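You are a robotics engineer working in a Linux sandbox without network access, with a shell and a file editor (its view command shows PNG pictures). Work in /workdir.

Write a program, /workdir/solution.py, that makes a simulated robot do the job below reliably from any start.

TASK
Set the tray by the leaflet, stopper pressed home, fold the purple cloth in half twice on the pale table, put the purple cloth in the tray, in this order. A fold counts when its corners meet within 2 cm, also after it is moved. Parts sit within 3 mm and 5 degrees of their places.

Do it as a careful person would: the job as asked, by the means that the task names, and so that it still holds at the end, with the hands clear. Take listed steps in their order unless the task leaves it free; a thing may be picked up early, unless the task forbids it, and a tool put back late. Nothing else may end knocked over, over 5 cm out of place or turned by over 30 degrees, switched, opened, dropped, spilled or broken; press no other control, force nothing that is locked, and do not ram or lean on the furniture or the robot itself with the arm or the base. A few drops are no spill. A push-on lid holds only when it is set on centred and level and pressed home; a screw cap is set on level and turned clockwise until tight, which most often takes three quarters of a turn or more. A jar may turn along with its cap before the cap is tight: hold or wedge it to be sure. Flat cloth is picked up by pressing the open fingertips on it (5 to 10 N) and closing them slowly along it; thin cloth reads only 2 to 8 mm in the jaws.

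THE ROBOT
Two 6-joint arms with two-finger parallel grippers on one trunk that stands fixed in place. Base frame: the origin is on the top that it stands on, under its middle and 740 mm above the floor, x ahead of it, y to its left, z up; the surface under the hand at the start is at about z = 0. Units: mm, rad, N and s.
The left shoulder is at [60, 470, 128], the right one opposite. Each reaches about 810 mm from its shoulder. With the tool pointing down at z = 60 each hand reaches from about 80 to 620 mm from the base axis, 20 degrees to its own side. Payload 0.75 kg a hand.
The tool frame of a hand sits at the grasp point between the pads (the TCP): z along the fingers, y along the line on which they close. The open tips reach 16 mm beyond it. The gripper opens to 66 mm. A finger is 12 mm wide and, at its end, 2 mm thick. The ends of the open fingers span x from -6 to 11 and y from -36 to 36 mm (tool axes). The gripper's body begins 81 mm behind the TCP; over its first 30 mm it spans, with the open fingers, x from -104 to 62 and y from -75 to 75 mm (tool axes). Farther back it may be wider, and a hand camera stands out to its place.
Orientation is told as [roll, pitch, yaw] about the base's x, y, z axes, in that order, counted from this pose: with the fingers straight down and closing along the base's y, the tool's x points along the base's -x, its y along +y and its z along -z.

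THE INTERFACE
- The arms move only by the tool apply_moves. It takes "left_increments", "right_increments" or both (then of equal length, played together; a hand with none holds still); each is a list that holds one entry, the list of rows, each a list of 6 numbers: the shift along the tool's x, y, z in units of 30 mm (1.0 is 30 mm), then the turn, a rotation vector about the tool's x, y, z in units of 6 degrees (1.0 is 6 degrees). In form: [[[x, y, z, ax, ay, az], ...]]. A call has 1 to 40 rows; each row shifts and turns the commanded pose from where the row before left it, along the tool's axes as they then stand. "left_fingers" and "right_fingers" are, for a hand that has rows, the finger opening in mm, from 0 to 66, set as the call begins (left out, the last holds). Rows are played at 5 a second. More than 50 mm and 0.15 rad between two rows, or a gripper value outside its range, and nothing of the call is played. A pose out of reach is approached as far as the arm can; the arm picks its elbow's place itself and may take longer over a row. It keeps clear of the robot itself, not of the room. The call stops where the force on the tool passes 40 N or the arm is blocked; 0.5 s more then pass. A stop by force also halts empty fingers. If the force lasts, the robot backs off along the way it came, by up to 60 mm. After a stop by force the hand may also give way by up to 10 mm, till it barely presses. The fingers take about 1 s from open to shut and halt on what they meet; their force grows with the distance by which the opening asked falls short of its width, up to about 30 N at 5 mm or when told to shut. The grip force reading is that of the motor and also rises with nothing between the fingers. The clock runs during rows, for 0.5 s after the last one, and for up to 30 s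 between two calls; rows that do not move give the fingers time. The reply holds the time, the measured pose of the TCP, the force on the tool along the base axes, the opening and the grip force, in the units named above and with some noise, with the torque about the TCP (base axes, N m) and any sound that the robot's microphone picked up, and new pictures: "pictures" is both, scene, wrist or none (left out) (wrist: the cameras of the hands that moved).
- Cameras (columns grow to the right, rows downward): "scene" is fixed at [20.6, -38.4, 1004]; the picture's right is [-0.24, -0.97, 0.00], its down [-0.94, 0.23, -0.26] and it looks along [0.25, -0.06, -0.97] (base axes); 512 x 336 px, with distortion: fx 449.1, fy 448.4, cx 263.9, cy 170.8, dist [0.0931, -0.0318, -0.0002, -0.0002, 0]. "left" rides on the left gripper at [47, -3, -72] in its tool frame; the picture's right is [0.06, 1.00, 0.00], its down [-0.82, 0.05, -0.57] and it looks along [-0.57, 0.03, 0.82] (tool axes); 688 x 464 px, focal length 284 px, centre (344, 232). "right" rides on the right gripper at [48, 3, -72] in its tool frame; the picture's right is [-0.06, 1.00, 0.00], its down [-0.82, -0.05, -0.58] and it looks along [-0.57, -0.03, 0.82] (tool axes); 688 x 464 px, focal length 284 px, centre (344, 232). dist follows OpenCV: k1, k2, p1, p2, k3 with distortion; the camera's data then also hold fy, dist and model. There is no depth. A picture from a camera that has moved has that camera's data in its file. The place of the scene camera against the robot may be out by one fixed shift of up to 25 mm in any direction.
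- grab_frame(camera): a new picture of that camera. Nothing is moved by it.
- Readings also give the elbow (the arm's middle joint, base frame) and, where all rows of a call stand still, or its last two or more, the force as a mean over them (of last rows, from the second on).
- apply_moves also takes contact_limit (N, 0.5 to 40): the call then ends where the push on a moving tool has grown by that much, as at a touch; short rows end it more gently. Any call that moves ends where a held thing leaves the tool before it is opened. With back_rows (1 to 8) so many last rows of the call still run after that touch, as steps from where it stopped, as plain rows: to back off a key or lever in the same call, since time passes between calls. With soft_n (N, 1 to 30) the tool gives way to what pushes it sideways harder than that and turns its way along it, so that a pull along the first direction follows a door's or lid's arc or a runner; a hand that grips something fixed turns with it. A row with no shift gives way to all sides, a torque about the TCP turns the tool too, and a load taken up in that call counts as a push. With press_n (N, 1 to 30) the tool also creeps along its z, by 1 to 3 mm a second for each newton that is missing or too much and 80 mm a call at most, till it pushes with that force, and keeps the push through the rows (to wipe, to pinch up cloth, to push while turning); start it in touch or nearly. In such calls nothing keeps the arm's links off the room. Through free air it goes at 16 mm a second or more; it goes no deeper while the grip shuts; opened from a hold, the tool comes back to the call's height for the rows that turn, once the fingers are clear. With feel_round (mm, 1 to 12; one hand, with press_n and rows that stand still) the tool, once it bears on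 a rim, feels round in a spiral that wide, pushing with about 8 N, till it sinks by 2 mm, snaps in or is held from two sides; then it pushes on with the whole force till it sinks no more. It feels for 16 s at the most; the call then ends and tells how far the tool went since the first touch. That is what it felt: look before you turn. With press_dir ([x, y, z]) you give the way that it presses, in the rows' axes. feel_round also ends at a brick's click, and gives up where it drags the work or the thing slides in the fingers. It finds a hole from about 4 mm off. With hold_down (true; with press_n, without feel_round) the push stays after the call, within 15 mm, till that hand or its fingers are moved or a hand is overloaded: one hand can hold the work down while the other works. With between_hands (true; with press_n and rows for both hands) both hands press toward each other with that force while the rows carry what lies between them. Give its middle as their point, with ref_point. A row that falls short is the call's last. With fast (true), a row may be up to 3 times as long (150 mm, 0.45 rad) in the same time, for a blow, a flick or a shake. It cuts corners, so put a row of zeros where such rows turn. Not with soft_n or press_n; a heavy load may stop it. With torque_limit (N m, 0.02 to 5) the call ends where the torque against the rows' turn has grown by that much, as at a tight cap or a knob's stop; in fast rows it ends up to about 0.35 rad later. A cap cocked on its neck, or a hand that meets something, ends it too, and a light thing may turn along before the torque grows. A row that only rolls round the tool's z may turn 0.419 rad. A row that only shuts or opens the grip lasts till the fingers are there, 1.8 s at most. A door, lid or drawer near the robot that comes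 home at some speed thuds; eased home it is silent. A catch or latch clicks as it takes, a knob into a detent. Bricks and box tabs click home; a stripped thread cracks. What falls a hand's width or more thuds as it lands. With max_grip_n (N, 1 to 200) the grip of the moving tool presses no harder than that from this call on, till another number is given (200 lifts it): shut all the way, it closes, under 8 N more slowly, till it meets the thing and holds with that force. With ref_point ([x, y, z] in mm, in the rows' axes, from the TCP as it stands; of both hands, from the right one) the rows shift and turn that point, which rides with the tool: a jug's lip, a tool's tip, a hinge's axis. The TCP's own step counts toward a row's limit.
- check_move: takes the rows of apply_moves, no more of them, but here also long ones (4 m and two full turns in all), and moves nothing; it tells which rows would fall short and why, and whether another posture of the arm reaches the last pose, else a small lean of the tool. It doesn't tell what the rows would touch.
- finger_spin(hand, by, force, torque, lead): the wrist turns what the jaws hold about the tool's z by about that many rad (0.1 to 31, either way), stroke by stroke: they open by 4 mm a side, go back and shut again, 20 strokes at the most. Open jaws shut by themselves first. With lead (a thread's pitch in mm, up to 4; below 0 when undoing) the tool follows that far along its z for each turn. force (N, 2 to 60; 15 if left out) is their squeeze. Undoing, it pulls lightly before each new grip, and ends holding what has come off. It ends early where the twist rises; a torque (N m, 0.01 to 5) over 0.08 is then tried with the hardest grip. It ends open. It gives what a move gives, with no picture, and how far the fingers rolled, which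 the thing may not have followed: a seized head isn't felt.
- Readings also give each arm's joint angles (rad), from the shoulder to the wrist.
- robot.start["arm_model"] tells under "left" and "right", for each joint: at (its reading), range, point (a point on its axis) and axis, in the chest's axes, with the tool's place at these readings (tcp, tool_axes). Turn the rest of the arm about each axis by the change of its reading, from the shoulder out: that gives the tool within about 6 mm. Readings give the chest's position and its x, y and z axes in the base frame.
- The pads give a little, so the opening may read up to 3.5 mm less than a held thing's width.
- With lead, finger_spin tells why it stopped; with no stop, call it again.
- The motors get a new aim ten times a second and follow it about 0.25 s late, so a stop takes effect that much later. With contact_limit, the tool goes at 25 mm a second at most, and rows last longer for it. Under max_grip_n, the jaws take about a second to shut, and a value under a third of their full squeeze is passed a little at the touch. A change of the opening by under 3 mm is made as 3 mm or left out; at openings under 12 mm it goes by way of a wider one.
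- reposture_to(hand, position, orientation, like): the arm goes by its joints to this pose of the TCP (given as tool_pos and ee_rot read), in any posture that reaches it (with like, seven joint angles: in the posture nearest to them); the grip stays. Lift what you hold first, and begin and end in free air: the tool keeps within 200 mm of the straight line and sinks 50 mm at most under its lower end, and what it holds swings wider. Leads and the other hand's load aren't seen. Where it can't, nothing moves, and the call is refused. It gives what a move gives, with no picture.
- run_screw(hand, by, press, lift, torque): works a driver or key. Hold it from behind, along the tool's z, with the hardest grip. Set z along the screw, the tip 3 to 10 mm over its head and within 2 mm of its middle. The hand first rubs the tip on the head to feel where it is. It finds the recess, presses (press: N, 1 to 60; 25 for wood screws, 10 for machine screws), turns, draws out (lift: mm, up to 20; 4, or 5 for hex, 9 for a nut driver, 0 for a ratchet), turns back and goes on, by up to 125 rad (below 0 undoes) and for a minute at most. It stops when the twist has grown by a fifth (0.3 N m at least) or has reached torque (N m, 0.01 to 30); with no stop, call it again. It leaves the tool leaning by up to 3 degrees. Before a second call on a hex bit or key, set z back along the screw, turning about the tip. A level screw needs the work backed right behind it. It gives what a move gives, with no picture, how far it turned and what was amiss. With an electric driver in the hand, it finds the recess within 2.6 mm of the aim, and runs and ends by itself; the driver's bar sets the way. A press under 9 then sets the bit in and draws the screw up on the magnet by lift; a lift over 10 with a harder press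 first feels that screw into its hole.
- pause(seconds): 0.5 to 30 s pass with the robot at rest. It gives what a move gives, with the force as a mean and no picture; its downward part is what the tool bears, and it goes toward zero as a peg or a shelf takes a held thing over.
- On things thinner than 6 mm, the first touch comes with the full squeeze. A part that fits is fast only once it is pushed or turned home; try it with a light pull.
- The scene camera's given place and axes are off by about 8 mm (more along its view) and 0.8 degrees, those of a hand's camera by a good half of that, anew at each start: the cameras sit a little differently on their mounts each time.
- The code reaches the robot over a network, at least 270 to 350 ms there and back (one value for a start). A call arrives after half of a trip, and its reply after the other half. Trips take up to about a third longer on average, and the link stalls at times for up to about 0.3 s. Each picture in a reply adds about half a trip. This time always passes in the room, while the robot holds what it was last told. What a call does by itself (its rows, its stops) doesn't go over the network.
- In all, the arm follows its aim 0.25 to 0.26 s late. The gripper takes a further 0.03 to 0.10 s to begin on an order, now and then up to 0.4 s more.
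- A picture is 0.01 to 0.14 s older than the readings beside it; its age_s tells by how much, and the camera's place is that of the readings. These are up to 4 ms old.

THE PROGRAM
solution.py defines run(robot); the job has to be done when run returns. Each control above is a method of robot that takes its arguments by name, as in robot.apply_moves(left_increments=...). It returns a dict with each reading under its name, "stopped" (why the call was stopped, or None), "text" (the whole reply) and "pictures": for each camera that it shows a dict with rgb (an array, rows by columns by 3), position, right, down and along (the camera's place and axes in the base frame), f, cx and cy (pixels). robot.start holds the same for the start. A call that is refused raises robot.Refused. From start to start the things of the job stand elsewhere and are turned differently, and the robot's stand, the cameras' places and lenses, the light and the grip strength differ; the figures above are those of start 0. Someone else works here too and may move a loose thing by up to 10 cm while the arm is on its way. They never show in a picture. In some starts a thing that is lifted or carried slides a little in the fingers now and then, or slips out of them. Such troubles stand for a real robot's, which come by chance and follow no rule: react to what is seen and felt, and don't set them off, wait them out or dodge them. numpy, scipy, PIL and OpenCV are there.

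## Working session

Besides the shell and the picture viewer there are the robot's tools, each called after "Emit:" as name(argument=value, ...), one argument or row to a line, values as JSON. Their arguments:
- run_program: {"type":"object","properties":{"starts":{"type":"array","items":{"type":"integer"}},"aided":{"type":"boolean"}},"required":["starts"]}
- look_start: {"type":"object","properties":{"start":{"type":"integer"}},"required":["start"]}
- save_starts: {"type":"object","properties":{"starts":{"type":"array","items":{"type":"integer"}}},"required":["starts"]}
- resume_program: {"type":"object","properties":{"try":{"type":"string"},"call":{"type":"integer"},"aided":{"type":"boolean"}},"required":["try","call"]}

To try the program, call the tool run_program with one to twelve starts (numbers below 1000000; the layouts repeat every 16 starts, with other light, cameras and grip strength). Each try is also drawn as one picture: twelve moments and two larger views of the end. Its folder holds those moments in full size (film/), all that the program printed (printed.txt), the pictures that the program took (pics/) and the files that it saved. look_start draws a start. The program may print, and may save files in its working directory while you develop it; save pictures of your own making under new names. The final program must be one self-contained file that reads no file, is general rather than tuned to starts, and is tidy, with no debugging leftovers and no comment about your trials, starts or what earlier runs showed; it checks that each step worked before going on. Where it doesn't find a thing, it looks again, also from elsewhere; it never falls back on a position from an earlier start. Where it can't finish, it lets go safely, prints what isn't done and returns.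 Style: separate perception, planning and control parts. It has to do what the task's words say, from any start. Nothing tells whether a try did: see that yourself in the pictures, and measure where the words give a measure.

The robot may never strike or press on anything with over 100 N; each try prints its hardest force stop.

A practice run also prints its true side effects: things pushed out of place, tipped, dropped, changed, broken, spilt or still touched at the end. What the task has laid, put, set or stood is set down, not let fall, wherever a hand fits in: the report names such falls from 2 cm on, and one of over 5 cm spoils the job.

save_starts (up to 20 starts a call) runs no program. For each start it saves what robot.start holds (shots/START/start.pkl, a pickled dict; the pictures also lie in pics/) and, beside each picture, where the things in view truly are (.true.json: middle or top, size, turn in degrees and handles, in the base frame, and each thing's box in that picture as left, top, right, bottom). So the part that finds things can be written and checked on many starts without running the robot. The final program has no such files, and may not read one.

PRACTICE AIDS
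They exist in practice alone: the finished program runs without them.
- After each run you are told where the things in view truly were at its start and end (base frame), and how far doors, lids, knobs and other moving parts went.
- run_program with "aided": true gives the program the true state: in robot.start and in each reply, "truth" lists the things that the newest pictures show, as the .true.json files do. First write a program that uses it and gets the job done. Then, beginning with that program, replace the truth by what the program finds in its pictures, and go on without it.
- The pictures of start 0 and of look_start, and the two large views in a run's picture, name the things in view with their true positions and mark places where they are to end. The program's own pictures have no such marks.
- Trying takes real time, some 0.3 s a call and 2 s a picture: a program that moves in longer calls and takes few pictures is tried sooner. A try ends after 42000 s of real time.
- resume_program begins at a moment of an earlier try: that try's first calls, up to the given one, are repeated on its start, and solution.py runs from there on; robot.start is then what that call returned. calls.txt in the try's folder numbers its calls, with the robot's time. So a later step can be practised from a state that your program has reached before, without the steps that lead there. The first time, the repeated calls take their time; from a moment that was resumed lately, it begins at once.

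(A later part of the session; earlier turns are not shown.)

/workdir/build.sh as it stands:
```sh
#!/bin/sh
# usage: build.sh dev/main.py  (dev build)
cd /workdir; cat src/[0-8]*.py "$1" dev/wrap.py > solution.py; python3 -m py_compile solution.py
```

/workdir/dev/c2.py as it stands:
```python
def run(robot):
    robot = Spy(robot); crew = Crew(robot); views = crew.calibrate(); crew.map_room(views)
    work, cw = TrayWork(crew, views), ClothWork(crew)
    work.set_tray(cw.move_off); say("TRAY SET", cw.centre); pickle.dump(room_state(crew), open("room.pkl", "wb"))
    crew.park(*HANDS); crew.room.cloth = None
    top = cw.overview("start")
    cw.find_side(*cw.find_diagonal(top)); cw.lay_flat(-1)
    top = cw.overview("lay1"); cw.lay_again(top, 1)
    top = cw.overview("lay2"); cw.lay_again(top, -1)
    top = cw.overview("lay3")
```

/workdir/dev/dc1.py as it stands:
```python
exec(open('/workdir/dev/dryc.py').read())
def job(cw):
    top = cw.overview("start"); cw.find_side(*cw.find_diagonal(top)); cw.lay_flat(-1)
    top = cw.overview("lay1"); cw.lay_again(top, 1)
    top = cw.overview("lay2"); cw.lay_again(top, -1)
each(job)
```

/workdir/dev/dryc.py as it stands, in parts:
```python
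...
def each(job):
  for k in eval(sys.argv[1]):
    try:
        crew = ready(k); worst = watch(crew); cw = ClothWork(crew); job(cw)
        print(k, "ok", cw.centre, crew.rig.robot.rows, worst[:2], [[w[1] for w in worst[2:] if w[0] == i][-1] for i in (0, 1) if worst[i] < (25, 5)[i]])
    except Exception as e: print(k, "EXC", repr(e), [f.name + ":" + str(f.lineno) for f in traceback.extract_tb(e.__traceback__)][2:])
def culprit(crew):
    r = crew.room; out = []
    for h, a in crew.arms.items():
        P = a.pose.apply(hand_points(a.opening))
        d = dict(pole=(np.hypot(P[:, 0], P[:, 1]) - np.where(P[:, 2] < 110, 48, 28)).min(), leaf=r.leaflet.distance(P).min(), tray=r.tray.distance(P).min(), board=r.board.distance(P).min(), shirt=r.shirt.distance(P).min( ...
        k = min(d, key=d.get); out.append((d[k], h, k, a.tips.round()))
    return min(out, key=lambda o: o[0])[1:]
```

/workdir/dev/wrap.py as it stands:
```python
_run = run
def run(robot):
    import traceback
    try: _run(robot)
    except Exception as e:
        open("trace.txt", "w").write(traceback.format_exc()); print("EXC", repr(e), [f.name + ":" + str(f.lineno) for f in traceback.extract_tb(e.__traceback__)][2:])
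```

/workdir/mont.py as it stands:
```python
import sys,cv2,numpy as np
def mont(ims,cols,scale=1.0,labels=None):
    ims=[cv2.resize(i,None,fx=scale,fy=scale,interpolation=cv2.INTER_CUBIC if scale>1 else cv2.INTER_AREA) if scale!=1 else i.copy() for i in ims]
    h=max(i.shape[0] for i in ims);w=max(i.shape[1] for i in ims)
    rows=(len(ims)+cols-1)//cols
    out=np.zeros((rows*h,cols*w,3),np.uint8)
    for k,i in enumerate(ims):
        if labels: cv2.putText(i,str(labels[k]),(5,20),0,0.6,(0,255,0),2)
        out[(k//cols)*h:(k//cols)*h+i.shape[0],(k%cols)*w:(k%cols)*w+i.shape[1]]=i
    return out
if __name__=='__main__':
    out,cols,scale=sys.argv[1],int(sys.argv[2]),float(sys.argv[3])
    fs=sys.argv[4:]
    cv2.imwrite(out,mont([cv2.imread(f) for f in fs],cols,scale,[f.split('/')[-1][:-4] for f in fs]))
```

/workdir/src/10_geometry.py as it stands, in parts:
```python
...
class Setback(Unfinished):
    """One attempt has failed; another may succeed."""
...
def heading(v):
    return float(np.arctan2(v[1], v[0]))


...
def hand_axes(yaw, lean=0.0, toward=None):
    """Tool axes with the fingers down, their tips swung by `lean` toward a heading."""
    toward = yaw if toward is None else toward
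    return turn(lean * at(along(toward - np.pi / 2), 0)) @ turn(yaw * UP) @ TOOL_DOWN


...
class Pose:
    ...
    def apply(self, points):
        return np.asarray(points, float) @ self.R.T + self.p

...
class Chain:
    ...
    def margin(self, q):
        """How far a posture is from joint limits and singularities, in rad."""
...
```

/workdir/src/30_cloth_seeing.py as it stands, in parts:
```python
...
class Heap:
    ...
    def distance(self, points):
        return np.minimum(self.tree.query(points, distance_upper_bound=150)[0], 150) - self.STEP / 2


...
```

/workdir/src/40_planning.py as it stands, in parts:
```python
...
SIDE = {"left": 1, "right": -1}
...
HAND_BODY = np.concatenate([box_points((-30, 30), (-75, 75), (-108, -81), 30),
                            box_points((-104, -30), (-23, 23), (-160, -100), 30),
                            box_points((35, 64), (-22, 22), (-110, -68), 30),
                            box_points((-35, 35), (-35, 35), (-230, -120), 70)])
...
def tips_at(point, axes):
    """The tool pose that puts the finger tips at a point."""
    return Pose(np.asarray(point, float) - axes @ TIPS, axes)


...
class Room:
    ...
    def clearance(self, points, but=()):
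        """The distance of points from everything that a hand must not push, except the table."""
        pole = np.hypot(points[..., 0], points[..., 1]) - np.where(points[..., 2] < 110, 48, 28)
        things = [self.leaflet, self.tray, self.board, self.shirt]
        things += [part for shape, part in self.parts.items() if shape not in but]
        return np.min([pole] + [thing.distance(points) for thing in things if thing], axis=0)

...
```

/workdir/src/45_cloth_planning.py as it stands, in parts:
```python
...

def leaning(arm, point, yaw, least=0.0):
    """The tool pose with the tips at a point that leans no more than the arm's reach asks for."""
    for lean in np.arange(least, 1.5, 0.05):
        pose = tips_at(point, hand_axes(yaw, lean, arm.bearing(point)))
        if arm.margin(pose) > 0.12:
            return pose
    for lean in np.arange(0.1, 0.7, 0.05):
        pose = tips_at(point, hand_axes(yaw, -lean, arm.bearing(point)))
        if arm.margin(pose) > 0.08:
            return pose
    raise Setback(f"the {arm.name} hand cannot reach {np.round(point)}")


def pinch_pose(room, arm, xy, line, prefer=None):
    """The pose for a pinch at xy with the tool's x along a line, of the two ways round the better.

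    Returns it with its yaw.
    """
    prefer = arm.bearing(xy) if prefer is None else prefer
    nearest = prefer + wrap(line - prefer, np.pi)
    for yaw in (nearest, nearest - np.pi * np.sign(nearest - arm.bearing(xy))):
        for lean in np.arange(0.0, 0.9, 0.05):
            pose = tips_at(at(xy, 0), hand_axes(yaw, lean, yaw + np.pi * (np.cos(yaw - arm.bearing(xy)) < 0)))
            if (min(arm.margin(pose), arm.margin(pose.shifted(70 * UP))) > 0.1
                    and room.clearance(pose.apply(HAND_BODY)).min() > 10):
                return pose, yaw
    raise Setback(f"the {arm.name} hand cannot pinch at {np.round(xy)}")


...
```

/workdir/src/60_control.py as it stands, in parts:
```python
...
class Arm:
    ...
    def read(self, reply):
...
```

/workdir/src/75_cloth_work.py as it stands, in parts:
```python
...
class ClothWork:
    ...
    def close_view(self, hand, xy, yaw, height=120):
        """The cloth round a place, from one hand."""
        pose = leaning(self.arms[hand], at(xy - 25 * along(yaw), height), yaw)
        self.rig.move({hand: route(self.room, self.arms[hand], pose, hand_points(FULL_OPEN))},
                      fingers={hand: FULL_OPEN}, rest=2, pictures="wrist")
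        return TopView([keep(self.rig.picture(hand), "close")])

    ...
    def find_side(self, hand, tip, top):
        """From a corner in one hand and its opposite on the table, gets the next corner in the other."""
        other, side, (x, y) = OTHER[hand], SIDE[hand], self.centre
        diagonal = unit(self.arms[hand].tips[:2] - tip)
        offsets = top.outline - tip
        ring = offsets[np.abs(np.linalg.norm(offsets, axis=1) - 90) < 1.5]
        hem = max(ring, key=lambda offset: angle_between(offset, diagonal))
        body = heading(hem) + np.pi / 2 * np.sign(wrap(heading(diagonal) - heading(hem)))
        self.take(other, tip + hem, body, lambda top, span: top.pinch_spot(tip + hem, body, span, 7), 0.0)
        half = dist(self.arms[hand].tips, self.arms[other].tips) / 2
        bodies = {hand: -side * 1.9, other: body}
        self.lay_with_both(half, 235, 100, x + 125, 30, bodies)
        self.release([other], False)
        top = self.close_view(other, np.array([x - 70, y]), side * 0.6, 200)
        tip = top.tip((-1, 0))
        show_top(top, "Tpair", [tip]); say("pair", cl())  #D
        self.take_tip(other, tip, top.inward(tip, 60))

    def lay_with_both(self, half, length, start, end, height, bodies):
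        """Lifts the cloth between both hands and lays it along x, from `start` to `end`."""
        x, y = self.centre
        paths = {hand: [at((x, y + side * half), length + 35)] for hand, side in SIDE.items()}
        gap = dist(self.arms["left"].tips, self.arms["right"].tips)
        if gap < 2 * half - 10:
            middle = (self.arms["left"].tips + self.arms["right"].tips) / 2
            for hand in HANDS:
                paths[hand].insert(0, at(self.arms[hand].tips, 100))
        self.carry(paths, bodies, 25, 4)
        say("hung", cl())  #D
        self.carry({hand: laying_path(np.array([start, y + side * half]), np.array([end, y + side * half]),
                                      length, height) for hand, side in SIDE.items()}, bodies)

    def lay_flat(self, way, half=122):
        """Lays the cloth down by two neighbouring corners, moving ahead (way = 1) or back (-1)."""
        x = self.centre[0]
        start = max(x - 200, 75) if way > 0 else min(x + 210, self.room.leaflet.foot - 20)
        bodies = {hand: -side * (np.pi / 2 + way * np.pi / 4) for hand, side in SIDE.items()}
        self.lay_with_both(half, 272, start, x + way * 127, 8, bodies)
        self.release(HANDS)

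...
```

```bash
cd /workdir && python3 - <<'E'
p='src/75_cloth_work.py'; s=open(p).read()
s=s.replace("""        start = max(x - 200, 75) if way > 0 else min(x + 210, self.room.leaflet.foot - 20)
        bodies = {hand: -side * (np.pi / 2 + way * np.pi / 4) for hand, side in SIDE.items()}
        self.lay_with_both(half, 272, start, x + way * 127, 8, bodies)""","""        foot = self.room.leaflet.foot
        start, end = (120, min(435, foot - 45)) if way > 0 else (min(x + 210, foot - 20), x - 127)
        bodies = {hand: -side * (np.pi / 2 + way * np.pi / 4) for hand, side in SIDE.items()}
        self.lay_with_both(half, 272, start, end, 8, bodies)""")
s=s.replace("""            middle = (self.arms["left"].tips + self.arms["right"].tips) / 2
""","")
s=s.replace("self.lay_with_both(half, 235, 100, x + 125, 30, bodies)","self.lay_with_both(half, 235, 115, x + 130, 30, bodies)")
open(p,'w').write(s)
E
python3 dev/dc1.py "range(0,16)" q 2>&1 | cut -c1-250 | sed 's/\[.lay_flat., .g., .lay_with_both., .carry., (.left., .board[^]]*\]))\]//'; ./build.sh dev/c2.py
```

```text
0 ok [275. -35.] 1015 [26, 14] []
1 ok [275.  -5.] 1012 [24, 26] []
2 ok [275.  -5.] 1014 [24, 27] []
3 ok [275. -10.] 1010 [24, 30] []
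4 ok [275. -50.] 1015 [26, 5] []
5 ok [275. -55.] 1011 [26, 2] [['lay_again', 'lay_flat', 'g', 'lay_with_both', 'carry', ('left', 'pole', array([120.,  71., 276.]))]]
6 ok [275.   5.] 1008 [24, 13] []
7 ok [275.  20.] 1005 [24, 18] []
8 ok [275.   0.] 976 [24, 39] []
9 ok [275.  20.] 1034 [24, 25] [['lay_flat', 'g', 'lay_with_both', 'carry', ('left', 'shirt', array([359., 155., 130.]))]]
10 ok [275. -10.] 1012 [24, 18] []
11 ok [275.  10.] 1020 [24, 32] []
12 ok [275. -60.] 1021 [27, 1] [['lay_again', 'lay_flat', 'g', 'lay_with_both', 'carry', ('left', 'pole', array([120.,  66., 276.]))]]
13 EXC AttributeError("'NoneType' object has no attribute 'distance'") ['overview:1881', 'move:1417', 'f:31', 'culprit:48']
14 ok [270.6 -10. ] 995 [24, 6] []
15 ok [275. -10.] 1011 [24, 21] []
```

```bash
cd /workdir && python3 - <<'E'
p='src/45_cloth_planning.py'; s=open(p).read()
a=s.index("def leaning"); b=s.index("def pinch_pose")
s=s[:a]+'''def leaning(room, arm, point, yaw):
    """The tool pose with the tips at a point that leans no more than reach and room ask for."""
    best, best_gap, bearing = None, -np.inf, arm.bearing(point)
    for lean in np.arange(0.0, 1.5, 0.05):
        for toward in (bearing, bearing + np.pi, heading(-point), 0.0)[:4 if 0 < lean < 0.7 else 1]:
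            pose = tips_at(point, hand_axes(yaw, lean, toward))
            if arm.margin(pose) > 0.11:
                gap = room.clearance(pose.apply(HAND_BODY)).min()
                if gap > 20:
                    return pose
                if gap > best_gap + 2:
                    best, best_gap = pose, gap
    if best_gap < 3:
        raise Setback(f"the {arm.name} hand cannot reach {np.round(point)}")
    return best


'''+s[b:]
open(p,'w').write(s)
p='src/75_cloth_work.py'; s=open(p).read()
s=s.replace("leaning(self.arms[hand]","leaning(self.room, self.arms[hand]")
open(p,'w').write(s)
p='dev/dryc.py'; s=open(p).read()
s=s.replace("shirt=r.shirt.distance(P).min())","shirt=r.shirt.distance(P).min() if r.shirt else 999)").replace("board=r.board.distance(P).min()","board=r.board.distance(P).min() if r.board else 999")
s=s.replace("(25, 5)[i]","(22, 10)[i]")
open(p,'w').write(s)
E
python3 dev/dc1.py "range(0,16)" q 2>&1 | cut -c1-250; ./build.sh dev/c2.py
```

```text
0 ok [275. -35.] 1015 [26, 17] []
1 ok [275.  -5.] 1012 [24, 26] []
2 ok [275.  -5.] 1014 [24, 27] []
3 ok [275. -10.] 1010 [24, 30] []
4 ok [275. -50.] 1015 [26, 17] []
5 ok [275. -55.] 1011 [26, 13] []
6 ok [275.   5.] 1008 [24, 18] []
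7 ok [275.  20.] 1005 [24, 18] []
8 ok [275.   0.] 976 [24, 39] []
9 ok [275.  20.] 1034 [24, 25] []
10 ok [275. -10.] 1012 [24, 18] []
11 ok [275.  10.] 1020 [24, 32] []
12 ok [275. -60.] 1021 [27, 12] []
13 ok [275.   0.] 966 [24, 31] []
14 ok [270.6 -10. ] 1004 [24, 17] []
15 ok [275. -10.] 1011 [24, 21] []
```

Emit:
run_program(
  starts=[0,2,4,7,10,12],
  aided=true,
)

```text
start 0: the program ran to its end; ended at 624 s after 261 calls; force stops 0; side effects: none; picture: runs/030_start0/film.png
truly, at the start (base frame, mm): compress tray middle [320.0, -365.0, 11.0], turned -94.0 degrees; teal flask middle [435.0, 15.0, 36.0], turned 173.0 degrees; dipping bowl middle [394.0, 180.0, 25.0], turned 92.0 degrees; cork stopper middle [317.0, 234.0, 21.0], turned -66.0 degrees; purple cloth middle [379.0, -25.0, 21.0], its own corners [[407.0, 13.0, 3.0], [388.0, -100.0, 1.0], [336.0, 37.0, 21.0], [369.0, 97.0, 2.0]], 22% lying open; pale table top [335.0, -60.0, 0.0], turned -90.0 degrees; tray top [324.0, -320.0, 8.0], turned -94.0 degrees; leaflet middle [593.0, -53.0, 133.0], turned -95.0 degrees; small board middle [308.0, 230.0, 10.0], turned -66.0 degrees; yellow t-shirt middle [324.0, 445.0, 35.0], its own corners (two of the hem, then the upper outer ends) [[263.0, 443.0, 2.0], [320.0, 448.0, 1.0], [357.0, 352.0, 1.0], [280.0, 516.0, 1.0]], the middle of its top edge [407.0, 431.0, 2.0], 19% lying open
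truly, at the end (base frame, mm): compress tray middle [320.0, -365.0, 11.0], turned -94.0 degrees; teal flask middle [366.0, -471.0, 44.0], turned 129.0 degrees; dipping bowl middle [268.0, -464.0, 29.0], turned -115.0 degrees; cork stopper middle [366.0, -471.0, 81.0], turned -167.0 degrees; purple cloth middle [269.0, -27.0, 2.0], its own corners [[410.0, 123.0, 4.0], [396.0, -155.0, 1.0], [123.0, -169.0, 6.0], [127.0, 111.0, 14.0]], 94% lying open; pale table top [335.0, -60.0, 0.0], turned -90.0 degrees; tray top [324.0, -320.0, 8.0], turned -94.0 degrees; small board middle [308.0, 230.0, 10.0], turned -66.0 degrees; leaflet middle [593.0, -53.0, 133.0], turned -95.0 degrees; yellow t-shirt middle [324.0, 445.0, 35.0], its own corners (two of the hem, then the upper outer ends) [[263.0, 443.0, 2.0], [320.0, 448.0, 1.0], [357.0, 352.0, 1.0], [280.0, 516.0, 1.0]], the middle of its top edge [407.0, 431.0, 2.0], 19% lying open

start 2: the program ran to its end; ended at 693 s after 287 calls; force stops 0; side effects: none; picture: runs/030_start2/film.png
truly, at the start (base frame, mm): compress tray middle [313.0, -361.0, 11.0], turned -87.0 degrees; teal flask middle [424.0, -4.0, 36.0], turned 23.0 degrees; dipping bowl middle [205.0, 243.0, 29.0], turned -119.0 degrees; cork stopper middle [318.0, 243.0, 21.0], turned -94.0 degrees; purple cloth middle [326.0, -6.0, 20.0], its own corners [[344.0, 39.0, 3.0], [346.0, -89.0, 1.0], [331.0, 1.0, 36.0], [295.0, 84.0, 1.0]], 26% lying open; pale table top [335.0, -60.0, 0.0], turned -90.0 degrees; tray top [311.0, -317.0, 8.0], turned -87.0 degrees; small board middle [308.0, 243.0, 10.0], turned -94.0 degrees; leaflet middle [615.0, -70.0, 133.0], turned -92.0 degrees; yellow t-shirt middle [323.0, 445.0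, 35.0], its own corners (two of the hem, then the upper outer ends) [[262.0, 443.0, 2.0], [320.0, 448.0, 1.0], [357.0, 352.0, 1.0], [280.0, 516.0, 1.0]], the middle of its top edge [407.0, 431.0, 2.0], 19% lying open
truly, at the end (base frame, mm): compress tray middle [314.0, -362.0, 11.0], turned -87.0 degrees; teal flask middle [371.0, -462.0, 44.0], turned 23.0 degrees; dipping bowl middle [274.0, -466.0, 29.0], turned 151.0 degrees; cork stopper middle [371.0, -462.0, 81.0], turned 163.0 degrees; purple cloth middle [260.0, -11.0, 2.0], its own corners [[398.0, -162.0, 9.0], [114.0, -139.0, 5.0], [120.0, 140.0, 5.0], [365.0, 88.0, 1.0]], 93% lying open; pale table top [335.0, -60.0, 0.0], turned -90.0 degrees; tray top [311.0, -317.0, 8.0], turned -87.0 degrees; small board middle [308.0, 243.0, 10.0], turned -94.0 degrees; leaflet middle [615.0, -70.0, 133.0], turned -92.0 degrees; yellow t-shirt middle [323.0, 445.0, 35.0], its own corners (two of the hem, then the upper outer ends) [[262.0, 443.0, 2.0], [320.0, 448.0, 1.0], [357.0, 352.0, 1.0], [280.0, 516.0, 1.0]], the middle of its top edge [407.0, 431.0, 2.0], 19% lying open

start 4: the program ran to its end; ended at 1832 s after 598 calls; force stops 1, the hardest at 45 N; side effects: none; picture: runs/030_start4/film.png
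truly, at the start (base frame, mm): compress tray middle [292.0, -400.0, 11.0], turned -82.0 degrees; teal flask middle [297.0, 60.0, 36.0], turned -54.0 degrees; dipping bowl middle [127.0, 196.0, 26.0], turned 51.0 degrees; cork stopper middle [263.0, 190.0, 21.0], turned -94.0 degrees; purple cloth middle [261.0, -40.0, 18.0], its own corners [[288.0, 1.0, 1.0], [295.0, -132.0, 1.0], [258.0, 7.0, 9.0], [216.0, 64.0, 1.0]], 24% lying open; pale table top [285.0, -110.0, 0.0], turned -90.0 degrees; tray top [285.0, -355.0, 8.0], turned -82.0 degrees; small board middle [253.0, 191.0, 10.0], turned -94.0 degrees; leaflet middle [573.0, -126.0, 133.0], turned -93.0 degrees; yellow t-shirt middle [273.0, 395.0, 35.0], its own corners (two of the hem, then the upper outer ends) [[212.0, 393.0, 2.0], [270.0, 398.0, 1.0], [307.0, 302.0, 1.0], [230.0, 466.0, 1.0]], the middle of its top edge [357.0, 381.0, 2.0], 19% lying open
truly, at the end (base frame, mm): compress tray middle [297.0, -403.0, 11.0], turned -81.0 degrees; teal flask middle [365.0, -496.0, 44.0], turned 162.0 degrees; dipping bowl middle [127.0, 196.0, 26.0], turned 51.0 degrees; cork stopper middle [138.0, -18.0, 11.0], turned 48.0 degrees; purple cloth middle [333.0, -122.0, 20.0], its own corners [[394.0, -110.0, 1.0], [328.0, -140.0, 1.0], [357.0, -103.0, 63.0], [362.0, -53.0, 1.0]], 17% lying open; pale table top [285.0, -110.0, 0.0], turned -90.0 degrees; small board middle [253.0, 192.0, 10.0], turned -94.0 degrees; yellow t-shirt middle [273.0, 395.0, 35.0], its own corners (two of the hem, then the upper outer ends) [[212.0, 393.0, 2.0], [270.0, 398.0, 1.0], [307.0, 302.0, 1.0], [230.0, 466.0, 1.0]], the middle of its top edge [357.0, 381.0, 2.0], 19% lying open; leaflet middle [573.0, -126.0, 133.0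], turned -93.0 degrees
EXC Unfinished('the stopper is not in its place') ['set_tray:1848']

start 7: the program ran to its end; ended at 1883 s after 741 calls; force stops 11, the hardest at 50 N; side effects: none; picture: runs/030_start7/film.png
truly, at the start (base frame, mm): compress tray middle [285.0, -337.0, 11.0], turned -76.0 degrees; teal flask middle [334.0, 143.0, 36.0], turned 156.0 degrees; dipping bowl middle [170.0, 300.0, 29.0], turned 126.0 degrees; cork stopper middle [282.0, 287.0, 21.0], turned -84.0 degrees; purple cloth middle [329.0, 91.0, 20.0], its own corners [[357.0, 130.0, 1.0], [363.0, 2.0, 1.0], [303.0, 122.0, 20.0], [353.0, 172.0, 35.0]], 28% lying open; pale table top [285.0, -10.0, 0.0], turned -90.0 degrees; tray top [274.0, -294.0, 8.0], turned -76.0 degrees; small board middle [272.0, 286.0, 10.0], turned -84.0 degrees; leaflet middle [574.0, -13.0, 133.0], turned -91.0 degrees; yellow t-shirt middle [274.0, 495.0, 35.0], its own corners (two of the hem, then the upper outer ends) [[213.0, 493.0, 2.0], [270.0, 498.0, 1.0], [307.0, 402.0, 1.0], [230.0, 566.0, 1.0]], the middle of its top edge [357.0, 481.0, 2.0], 19% lying open
truly, at the end (base frame, mm): compress tray middle [287.0, -338.0, 11.0], turned -76.0 degrees; teal flask middle [361.0, -425.0, 44.0], turned -109.0 degrees; dipping bowl middle [267.0, -448.0, 29.0], turned 118.0 degrees; cork stopper middle [361.0, -425.0, 81.0], turned -79.0 degrees; purple cloth middle [263.0, 36.0, 2.0], its own corners [[399.0, 194.0, 4.0], [110.0, 162.0, 9.0], [126.0, -113.0, 5.0], [406.0, -101.0, 3.0]], 94% lying open; pale table top [285.0, -10.0, 0.0], turned -90.0 degrees; tray top [276.0, -294.0, 8.0], turned -76.0 degrees; small board middle [272.0, 286.0, 10.0],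 turned -84.0 degrees; leaflet middle [574.0, -13.0, 133.0], turned -91.0 degrees; yellow t-shirt middle [274.0, 495.0, 35.0], its own corners (two of the hem, then the upper outer ends) [[213.0, 493.0, 2.0], [270.0, 498.0, 1.0], [307.0, 402.0, 1.0], [230.0, 566.0, 1.0]], the middle of its top edge [357.0, 481.0, 2.0], 19% lying open

start 10: the program ran to its end; ended at 1414 s after 416 calls; force stops 0; side effects: none; picture: runs/030_start10/film.png
truly, at the start (base frame, mm): compress tray middle [357.0, -367.0, 11.0], turned -71.0 degrees; teal flask middle [387.0, 315.0, 44.0], turned -94.0 degrees; dipping bowl middle [319.0, 86.0, 21.0], turned -27.0 degrees; cork stopper middle [326.0, 250.0, 21.0], turned -77.0 degrees; purple cloth middle [381.0, -8.0, 21.0], its own corners [[395.0, 35.0, 3.0], [408.0, -83.0, 1.0], [328.0, 22.0, 43.0], [338.0, 103.0, 44.0]], 21% lying open; pale table top [335.0, -60.0, 0.0], turned -90.0 degrees; tray top [343.0, -324.0, 8.0], turned -71.0 degrees; small board middle [317.0, 247.0, 10.0], turned -77.0 degrees; leaflet middle [625.0, -62.0, 133.0], turned -92.0 degrees; yellow t-shirt middle [324.0, 445.0, 35.0], its own corners (two of the hem, then the upper outer ends) [[263.0, 443.0, 2.0], [320.0, 448.0, 1.0], [357.0, 352.0, 1.0], [280.0, 516.0, 1.0]], the middle of its top edge [407.0, 431.0, 2.0], 19% lying open
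truly, at the end (base frame, mm): compress tray middle [357.0, -368.0, 11.0], turned -72.0 degrees; teal flask middle [438.0, -449.0, 44.0], turned -94.0 degrees; dipping bowl middle [320.0, 88.0, 21.0], turned -28.0 degrees; cork stopper middle [185.0, -7.0, 13.0], turned -129.0 degrees; purple cloth middle [381.0, -8.0, 21.0], its own corners [[395.0, 35.0, 3.0], [408.0, -83.0, 1.0], [330.0, 21.0, 43.0], [337.0, 102.0, 44.0]], 21% lying open; pale table top [335.0, -60.0, 0.0], turned -90.0 degrees; tray top [343.0, -325.0, 8.0], turned -72.0 degrees; small board middle [316.0, 248.0, 10.0], turned -77.0 degrees; yellow t-shirt middle [324.0, 445.0, 35.0], its own corners (two of the hem, then the upper outer ends) [[263.0, 443.0, 2.0], [320.0, 448.0, 1.0], [357.0, 352.0, 1.0], [280.0, 516.0, 1.0]], the middle of its top edge [407.0, 431.0, 2.0], 19% lying open; leaflet middle [625.0, -62.0, 133.0], turned -92.0 degrees
EXC Unfinished('the stopper is not in its place') ['set_tray:1848']

start 12: the program ran to its end; ended at 589 s after 240 calls; force stops 0; side effects: none; picture: runs/030_start12/film.png
truly, at the start (base frame, mm): compress tray middle [351.0, -408.0, 11.0], turned -72.0 degrees; teal flask middle [387.0, 21.0, 36.0], turned 102.0 degrees; dipping bowl middle [246.0, 214.0, 29.0], turned 7.0 degrees; cork stopper middle [317.0, 187.0, 21.0], turned -79.0 degrees; purple cloth middle [371.0, -74.0, 19.0], its own corners [[392.0, -30.0, 1.0], [415.0, -149.0, 1.0], [367.0, -34.0, 39.0], [349.0, 47.0, 1.0]], 24% lying open; pale table top [335.0, -110.0, 0.0], turned -90.0 degrees; tray top [337.0, -365.0, 8.0], turned -72.0 degrees; small board middle [307.0, 185.0, 10.0], turned -79.0 degrees; leaflet middle [624.0, -122.0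, 133.0], turned -88.0 degrees; yellow t-shirt middle [323.0, 395.0, 35.0], its own corners (two of the hem, then the upper outer ends) [[262.0, 393.0, 2.0], [320.0, 398.0, 1.0], [357.0, 302.0, 1.0], [280.0, 466.0, 1.0]], the middle of its top edge [407.0, 381.0, 2.0], 19% lying open
truly, at the end (base frame, mm): compress tray middle [351.0, -408.0, 11.0], turned -72.0 degrees; teal flask middle [433.0, -489.0, 44.0], turned 42.0 degrees; dipping bowl middle [341.0, -519.0, 29.0], turned -98.0 degrees; cork stopper middle [433.0, -489.0, 81.0], turned -164.0 degrees; purple cloth middle [273.0, -39.0, 2.0], its own corners [[378.0, 81.0, 4.0], [393.0, -164.0, 1.0], [120.0, -177.0, 1.0], [163.0, 91.0, 19.0]], 86% lying open; pale table top [335.0, -110.0, 0.0], turned -90.0 degrees; tray top [337.0, -365.0, 8.0], turned -72.0 degrees; small board middle [307.0, 186.0, 10.0], turned -78.0 degrees; leaflet middle [624.0, -122.0, 133.0], turned -88.0 degrees; yellow t-shirt middle [323.0, 395.0, 35.0], its own corners (two of the hem, then the upper outer ends) [[262.0, 393.0, 2.0], [320.0, 398.0, 1.0], [357.0, 302.0, 1.0], [280.0, 466.0, 1.0]], the middle of its top edge [407.0, 381.0, 2.0], 19% lying open
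```

```bash
cd /workdir && for s in 0 2 12 7; do echo "== $s"; sed -n '/TRAY SET/,$p' runs/030_start$s/log.txt | cut -c1-170 | grep -v hung; done; ls runs/030_start0/ | grep _T
```

```text
== 0
176 t=370 TRAY SET [275 -35]
179 t=378 overview start 0.213 cloth (408 12 3) (388 -100 1) (336 37 21) (369 97 2) open 0.22 top 65
186 t=398 pinch (left) 40 (([0.6 0.0 0.9] 9.9)) 8.1 (2.9) (1.7)
189 t=415 line left 379 cloth (242 61 14) (248 -92 1) (259 108 1) (247 287 64) open 0.49 top 64
197 t=436 pinch (right) 40 (([-0.0 0.1 1.2] 12.8)) 8.1 (3.1) (2)
202 t=455 pair cloth (269 -84 1) (376 -173 4) (187 -6 1) (415 135 50) open 0.58 top 50
208 t=467 pinch (right) 40 (([-0.2 0.7 1.1] 7.5)) 3.7 (2) (2)
216 t=493 overview lay1 1.01 cloth (407 123 1) (402 -159 1) (126 -178 6) (123 112 7) open 0.98 top 8
224 t=512 pinch (left) 40 (([1.5 0.5 0.8] 6.7)) 8.1 (2.4) (2.2)
231 t=532 pinch (right) 40 (([-0.7 0.2 1.1] 11.7)) 8.1 (3.9) (1.5)
239 t=559 overview lay2 0.974 cloth (452 112 4) (427 -154 1) (177 -194 5) (163 101 3) open 0.94 top 17
247 t=576 pinch (left) 40 (([0.2 -1.7 1.3] 11)) 3.9 (1.7) (1.7)
253 t=593 pinch (right) 40 (([-0.1 0.6 0.9] 9.6)) 8.1 (2.5) (2.2)
261 t=623 overview lay3 0.983 cloth (410 123 4) (396 -155 1) (123 -169 6) (127 111 14) open 0.94 top 14
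== 2
161 t=338 TRAY SET [275 -5.0]
164 t=346 overview start 0.25 cloth (344 39 3) (346 -89 1) (331 1 36) (295 84 1) open 0.26 top 72
172 t=367 pinch (left) 40 (([0.6 -2.3 1.7] 8.6)) 8.1 (2.2) (2.2)
175 t=384 line left 338 cloth (252 93 1) (219 -22 1) (279 119 1) (231 316 16) open 0.45 top 62
186 t=409 pinch (right) 40 (([-0.2 1.9 2.4] 5.2)) 8 (2.9) (1.8)
189 t=426 line right 377 cloth (212 -87 1) (243 -326 70) (259 -98 18) (256 49 11) open 0.46 top 70
197 t=447 pinch (left) 40 (([0.5 0.9 1.4] 2.3)) 8 (1.4) (0)
205 t=466 pinch (left) 44 (([-1.8 -1.5 0.8] 5.9)) 8 (6.1) (1.8)
210 t=484 pair cloth (264 45 1) (409 -174 51) (187 -27 1) (354 170 1) open 0.59 top 51
218 t=499 pinch (left) 40 (([0.5 -1.5 1.1] 4)) 4.2 (1.8) (1.8)
226 t=525 overview lay1 1 cloth (409 -163 6) (123 -155 9) (124 136 3) (379 87 1) open 0.97 top 14
234 t=544   [stop] stopped in row 4 (left hand): the held thing left the tool; the commanded pose is now the measured one ()
234 t=544 pinch (left) 40 (([1.1 -1.2 1.5] 10.4)) 7.8 (1.1) (0)
242 t=562 pinch (left) 44 (([0.3 -1.3 1.4] 3.9)) 8 (5) (1.4)
248 t=581 pinch (right) 40 (([0.9 -0.2 1.6] 11.1)) 8.1 (2.2) (2.2)
256 t=612 overview lay2 0.963 cloth (456 -151 5) (165 -124 1) (197 169 3) (426 98 1) open 0.93 top 17
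264 t=632 pinch (left) 40 (([1.4 -1.2 1.2] 7.1)) 8 (2.5) (2.2)
271 t=650   [stop] stopped in row 4 (right hand): the held thing left the tool; the commanded pose is now the measured one ()
271 t=650 pinch (right) 40 (([1.3 0.9 1.9] 10.5)) 7.8 (2.9) (0)
279 t=668 pinch (right) 44 (([0.8 3.1 2.0] 14.7)) 8 (2.5) (2.2)
287 t=693 overview lay3 0.964 cloth (398 -162 9) (114 -139 5) (120 140 5) (365 88 1) open 0.93 top 12
== 12
144 t=313 TRAY SET [275 -65]
147 t=321 overview start 0.228 cloth (392 -30 1) (415 -149 1) (367 -34 39) (349 47 1) open 0.24 top 62
154 t=340 pinch (left) 40 (([0.5 -0.6 2.5] 10.5)) 7.8 (0) (0)
160 t=355 pinch (left) 44 (([0.1 -0.7 2.4] 12.4)) 7.8 (2.5) (1.5)
163 t=371 line left 368 cloth (261 26 1) (201 -108 2) (265 88 1) (249 242 12) open 0.46 top 69
169 t=390 pinch (right) 40 (([0.5 0.7 1.6] 11.2)) 8 (2.7) (1.7)
174 t=409 pair cloth (269 -109 1) (371 -243 2) (186 -41 1) (402 100 1) open 0.56 top 45
180 t=425 pinch (right) 40 (([0.5 0.7 1.4] 11.5)) 8 (2.3) (2.3)
188 t=450 overview lay1 0.819 cloth (333 81 1) (417 -182 2) (127 -198 2) (150 77 2) open 0.8 top 30
196 t=469 pinch (left) 40 (([-0.1 -2.1 2.3] 8)) 8 (3) (2.5)
202 t=488 pinch (right) 40 (([1.3 0.9 1.9] 7)) 8 (2.5) (2.3)
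210 t=514 overview lay2 0.807 cloth (435 80 5) (408 -175 3) (173 -173 1) (223 93 2) open 0.79 top 26
218 t=534 pinch (left) 40 (([0.5 -1.4 2.9] 14.3)) 7.8 (2.7) (0)
224 t=548 pinch (left) 44 (([-0.1 -0.4 2.8] 10.9)) 7.9 (6.5) (1.3)
232 t=564 pinch (right) 40 (([1.4 0.3 1.0] 14)) 3.8 (1.9) (1.9)
236 t=580   [stop] None (right hand out of reach, approached as far as the arm can: row 1 (row 1: the arm can't take that pose from this posture; short by 0.0 mm and 0.07
240 t=589 overview lay3 0.874 cloth (378 81 4) (393 -164 1) (120 -177 1) (163 91 19) open 0.86 top 21
== 7
569 t=1422 TRAY SET [275 30]
572 t=1431 overview start 0.203 cloth (385 -56 3) (363 20 1) (278 30 1) (391 12 31) open 0.2 top 72
581 t=1450 pinch (right) 40 (([0.8 0.4 1.1] 4.5)) 4.9 (2.3) (2.1)
584 t=1467 line right 264 cloth (266 -178 14) (263 -32 4) (148 -107 1) (257 -189 30) open 0.34 top 101
596 t=1494 pinch (left) 40 (([0.9 -0.5 -0.6] 6.3)) 8.2 (2.3) (2.3)
599 t=1512 line left 309 cloth (223 76 1) (248 331 25) (188 115 1) (353 121 2) open 0.36 top 59
611 t=1539 pinch (right) 40 (([0.6 1.1 -0.1] 12.7)) 8.3 (1.8) (0)
618 t=1552 pinch (right) 44 (([-1.7 1.1 -0.3] 2)) 4.7 (2.3) (2.1)
621 t=1569 line right 322 cloth (202 -92 1) (188 21 1) (241 -193 14) (232 -212 9) open 0.35 top 65
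632 t=1591   [stop] stopped in row 4 (left hand): the held thing left the tool; the commanded pose is now the measured one ()
632 t=1591 pinch (left) 40 (([-0.0 0.3 0.9] 2.2)) 4.4 (0) (0)
640 t=1606 pinch (left) 44 (([-0.7 -1.4 0.8] 2.5)) 4.5 (1.4) (1.4)
643 t=1623 line left 379 cloth (286 99 1) (248 350 68) (283 96 9) (268 -30 1) open 0.47 top 68
651 t=1645 pinch (right) 40 (([-0.1 -0.4 0.7] 2.8)) 8.1 (2.3) (2.3)
656 t=1664 pair cloth (262 -14 1) (414 198 48) (185 66 1) (343 -169 1) open 0.6 top 48
665 t=1685 pinch (right) 40 (([0.1 1.5 0.2] 0.2)) 8.2 (2.3) (2.3)
673 t=1711 overview lay1 0.994 cloth (406 187 1) (121 173 6) (130 -110 4) (408 -106 1) open 0.96 top 12
682 t=1736 pinch (left) 40 (([0.1 -1.4 -0.6] 7.9)) 8.2 (2.3) (2.3)
691 t=1756 pinch (right) 40 (([0.0 1.6 -0.4] 7.3)) 8.2 (0.9) (0.2)
699 t=1770 pinch (right) 44 (([-0.1 -0.3 -0.0] 2.6)) 4.6 (1.8) (1.8)
707 t=1799 overview lay2 0.975 cloth (465 158 6) (173 150 5) (182 -137 4) (464 -127 2) open 0.95 top 13
716 t=1821 pinch (left) 40 (([1.6 -1.5 0.2] 3.2)) 8.2 (0) (0)
725 t=1836 pinch (left) 44 (([0.9 -0.2 -0.0] 9.1)) 4.5 (1.6) (1.6)
733 t=1856 pinch (right) 40 (([-0.4 0.4 0.5] 5)) 8.2 (2.3) (2.1)
741 t=1882 overview lay3 0.97 cloth (399 194 4) (110 162 9) (126 -113 5) (406 -101 3) open 0.94 top 12
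d079_Tstart.png
d083_Tline.png
d087_Tpair.png
d094_Tlay1.png
d103_Tlay2.png
d112_Tlay3.png
```

```bash
cd /workdir && cut -c1-170 runs/030_start10/log.txt | head -70
```

```text
8 t=25 cal True Leaflet(foot=np.float64(532.0), slant=np.float64(0.04000000000000026)) 267 [0.8 2.7]
8 t=25 found flask [392 311 46] tilt 1 sup 0.77 | err [5.3 -3.9 2.3] 0
8 t=25 found stopper [332 247 24.3] tilt 1 sup 0.72 | err [6.1 -3.2 3.3] 0
8 t=25 found bowl [324 84 24.0] tilt 1 sup 0.66 | err [4.9 -1.9 3.0] 0
8 t=25 plan flask (left -0.0495 36 False -0.785 [0.0 0.0 -1.0] [150 40 36] 0)
12 t=56 seen left flask [392 311 45] tilt 0 sup 0.74 | err [5.5 -4.4 0.9] 0 last 0.747
19 t=68 gripped [-0.0 -1.0 -1.0] 34.3 32.7
20 t=69 held [1.9 0.4 -2.7] [0.6 -0.0 0.0] 0.611
22 t=75 held [-1.3 -0.5 2.0] [-1.0 -0.0 -0.0] 0.583
24 t=79 lowered [0.8 0.7 -0.5] [0.8 -1.8 2.8] 34.3
30 t=90 check flask [151 41 35] tilt 0 sup 0.73 | err [4.0 -2.5 -1.0] 0 [-289 489 -10.9]
30 t=90 plan flask (right -0.351 36 False 1.31 [0.0 0.0 -1.0] [440 -448 46] 0)
34 t=105 seen right flask [151 43 38] tilt 0 sup 0.71 | err [3.6 -0.4 1.9] 0 last 0.71
41 t=117 gripped [-0.2 0.9 -1.1] 33.9 33
42 t=118 held [0.6 -0.3 -0.5] [0.6 -0.0 0.0] 0.639
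45 t=129 seat small ring [440 -448 14.2] tilt 0 sup 0.73 [0.1 0.1 -0.7]
46 t=131 held [-0.4 0.0 0.6] [-1.0 -0.0 -0.0] 0.679
55 t=144 lowered [0.4 0.2 -1.6] [0.4 0.1 18.0] 33.9
61 t=155 check flask [441 -448 44] tilt 0 sup 0.78 | err [1.5 -2.2 0.3] 0 [0.2 0.2 -0.9]
61 t=155 plan stopper (left -0.252 25 False -0.785 [0.0 0.0 -1.0] [150 40 11.0] 0)
65 t=166 seen left stopper [332 247 23.5] tilt 0 sup 0.70 | err [6.0 -3.4 2.5] 0 last 0.69
70 t=174 gripped [-0.3 -0.2 -1.7] 23.4 33.6
71 t=176 held [-0.1 0.2 -1.6] [-0.6 0.0 0.0] 0.569
73 t=180 held [-1.1 -0.1 2.1] [0.6 -0.0 -0.0] 0.62
79 t=189 lowered [-0.6 -0.4 -1.0] [0.0 -3.3 11.0] 23.4
85 t=200 check stopper [149 40 11.6] tilt 0 sup 0.55 | err [5.1 -1.9 0.6] 0 [-291 488 -70]
85 t=200 plan stopper (right -0.173 25 False 1.31 [0.0 0.0 -1.0] [441 -448 81] 0)
89 t=215 seen right stopper [148 42 14.2] tilt 0 sup 0.56 | err [4.3 0.4 3.2] 0 last 0.557
97 t=228 gripped [-1.0 1.1 0.4] 23.4 32.9
98 t=229 held [-0.4 -0.4 0.7] [0.2 0.0 0.0] 0.649
101 t=240 seat flask [441 -448 45] tilt 0 sup 0.77 | err [1.5 -2.3 0.8] 0 [0.0 -0.1 0.5]
102 t=242 held [0.3 -0.2 -0.3] [-0.8 0.0 0.0] 0.672
111 t=255 lowered [1.5 -0.2 0.8] [2.3 0.0 13.5] 23.4
117 t=266 check stopper [440 -448 84] tilt 0 sup 0.75 | err [1.2 -1.8 1.2] 0 [-0.3 0.5 2.3]
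122 t=276   [snd] heard: snap
122 t=276 pressed [3.6 -0.1 -0.9] [-1.2 0.5 27.8] 1.39 True
126 t=285 check stopper [441 -448 83] tilt 0 sup 0.75 | err [1.5 -1.4 2.2] 0 [0.0 -0.1 1.4]
126 t=285 plan bowl (right -2.31 57.5 False -4.19 [-0.2 0.3 -0.9] [348 -485 25.4] 0)
128 t=294 seen right bowl [323 86 23.4] tilt 0 sup 0.07 | err [3.8 0.5 2.4] 0 last 0
128 t=294 found bowl [289 118 22.0] tilt 82 sup 0.49 | err [-30 32 1.0] 0
128 t=294 plan bowl (left -2.39 57.5 False -2.53 [0.4 0.2 -0.9] [150 40 21.0] 0)
132 t=315 seen left bowl [281 119 35] tilt 100 sup 0.04 | err [-38 33 14.4] 0 last 0.0521
132 t=315 found bowl [324 85 30] tilt 78 sup 0.51 | err [4.8 -1.3 9.3] 0
132 t=315 plan bowl (right -4.66 57.2 False -4.13 [-0.3 0.5 -0.8] [150 -40 21.0] 0)
135 t=332 seen right bowl [334 66 45] tilt 124 sup 0.00 | err [15.0 -19.9 23.8] 0 last 0
135 t=332 found bowl [282 136 3.9] tilt 27 sup 0.56 | err [-37 50 -17.1] 0
135 t=332 plan bowl (left -1.29 57.5 False -1.31 [0.1 -0.1 -1.0] [150 40 21.0] 0)
139 t=348 seen left bowl [276 139 4.3] tilt 29 sup 0.01 | err [-43 53 -16.7] 0 last 0.0331
139 t=348 found bowl [324 83 22.2] tilt 1 sup 0.63 | err [5.2 -3.2 1.2] 0
139 t=348 plan bowl (right -2.7 57.5 False -4.19 [-0.2 0.3 -0.9] [348 -485 25.4] 0)
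142 t=360 seen right bowl [323 86 23.8] tilt 0 sup 0.06 | err [3.8 0.0 2.8] 0 last 0
142 t=360 found bowl [286 120 19.9] tilt 84 sup 0.48 | err [-33 34 -1.1] 0
142 t=360 plan bowl (right -2.54 57.5 False 0.62 [0.6 0.4 -0.7] [150 40 21.0] 0)
145 t=376 seen right bowl [310 142 9.9] tilt 124 sup 0.00 | err [-8.8 56 -11.1] 0 last 0
145 t=376 found bowl [326 87 22.8] tilt 1 sup 0.61 | err [6.8 0.7 1.8] 0
145 t=376 plan bowl (right -2.29 57.5 False -4.19 [-0.2 0.4 -0.9] [348 -485 25.4] 0)
147 t=387 seen right bowl [322 87 23.1] tilt 0 sup 0.06 | err [3.5 0.8 2.1] 0 last 0
147 t=387 found bowl [283 126 14.2] tilt 82 sup 0.45 | err [-36 40 -6.8] 0
147 t=387 plan bowl (left -2.87 57.5 False -2.47 [0.3 0.3 -0.9] [150 40 21.0] 0)
151 t=408 seen left bowl [284 102 16.2] tilt 65 sup 0.00 | err [-35 16.2 -4.8] 0 last 0
151 t=408 found bowl [324 83 21.5] tilt 0 sup 0.51 | err [4.6 -3.0 0.5] 0
151 t=408 plan bowl (right -2.8 57.5 False -4.19 [-0.2 0.3 -0.9] [348 -485 25.4] 0)
154 t=424 seen right bowl [323 86 23.4] tilt 0 sup 0.09 | err [3.9 0.5 2.4] 0 last 0.153
154 t=424 found bowl [284 123 16.1] tilt 80 sup 0.49 | err [-35 37 -4.9] 0
154 t=424 plan bowl (left -2.68 57.5 False -2.54 [0.4 0.2 -0.9] [150 40 21.0] 0)
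158 t=444 seen left bowl [289 100 9.2] tilt 64 sup 0.00 | err [-30 14.2 -11.8] 0 last 0
158 t=444 found bowl [323 83 22.1] tilt 0 sup 0.60 | err [4.2 -3.0 1.1] 0
158 t=444 plan bowl (right -2.72 57.5 False -4.19 [-0.2 0.3 -0.9] [348 -485 25.4] 0)
161 t=460 seen right bowl [323 87 23.1] tilt 0 sup 0.11 | err [3.6 0.7 2.1] 0 last 0.167
161 t=460 found bowl [284 122 16.8] tilt 81 sup 0.49 | err [-35 36 -4.2] 0
```

```bash
cd /workdir && python3 mont.py v/a.png 3 0.8 runs/030_start0/*_Tlay?.png runs/030_start2/*_Tlay?.png runs/030_start12/*_Tlay?.png runs/030_start7/*_Tlay?.png
```

```text
(no output)
```

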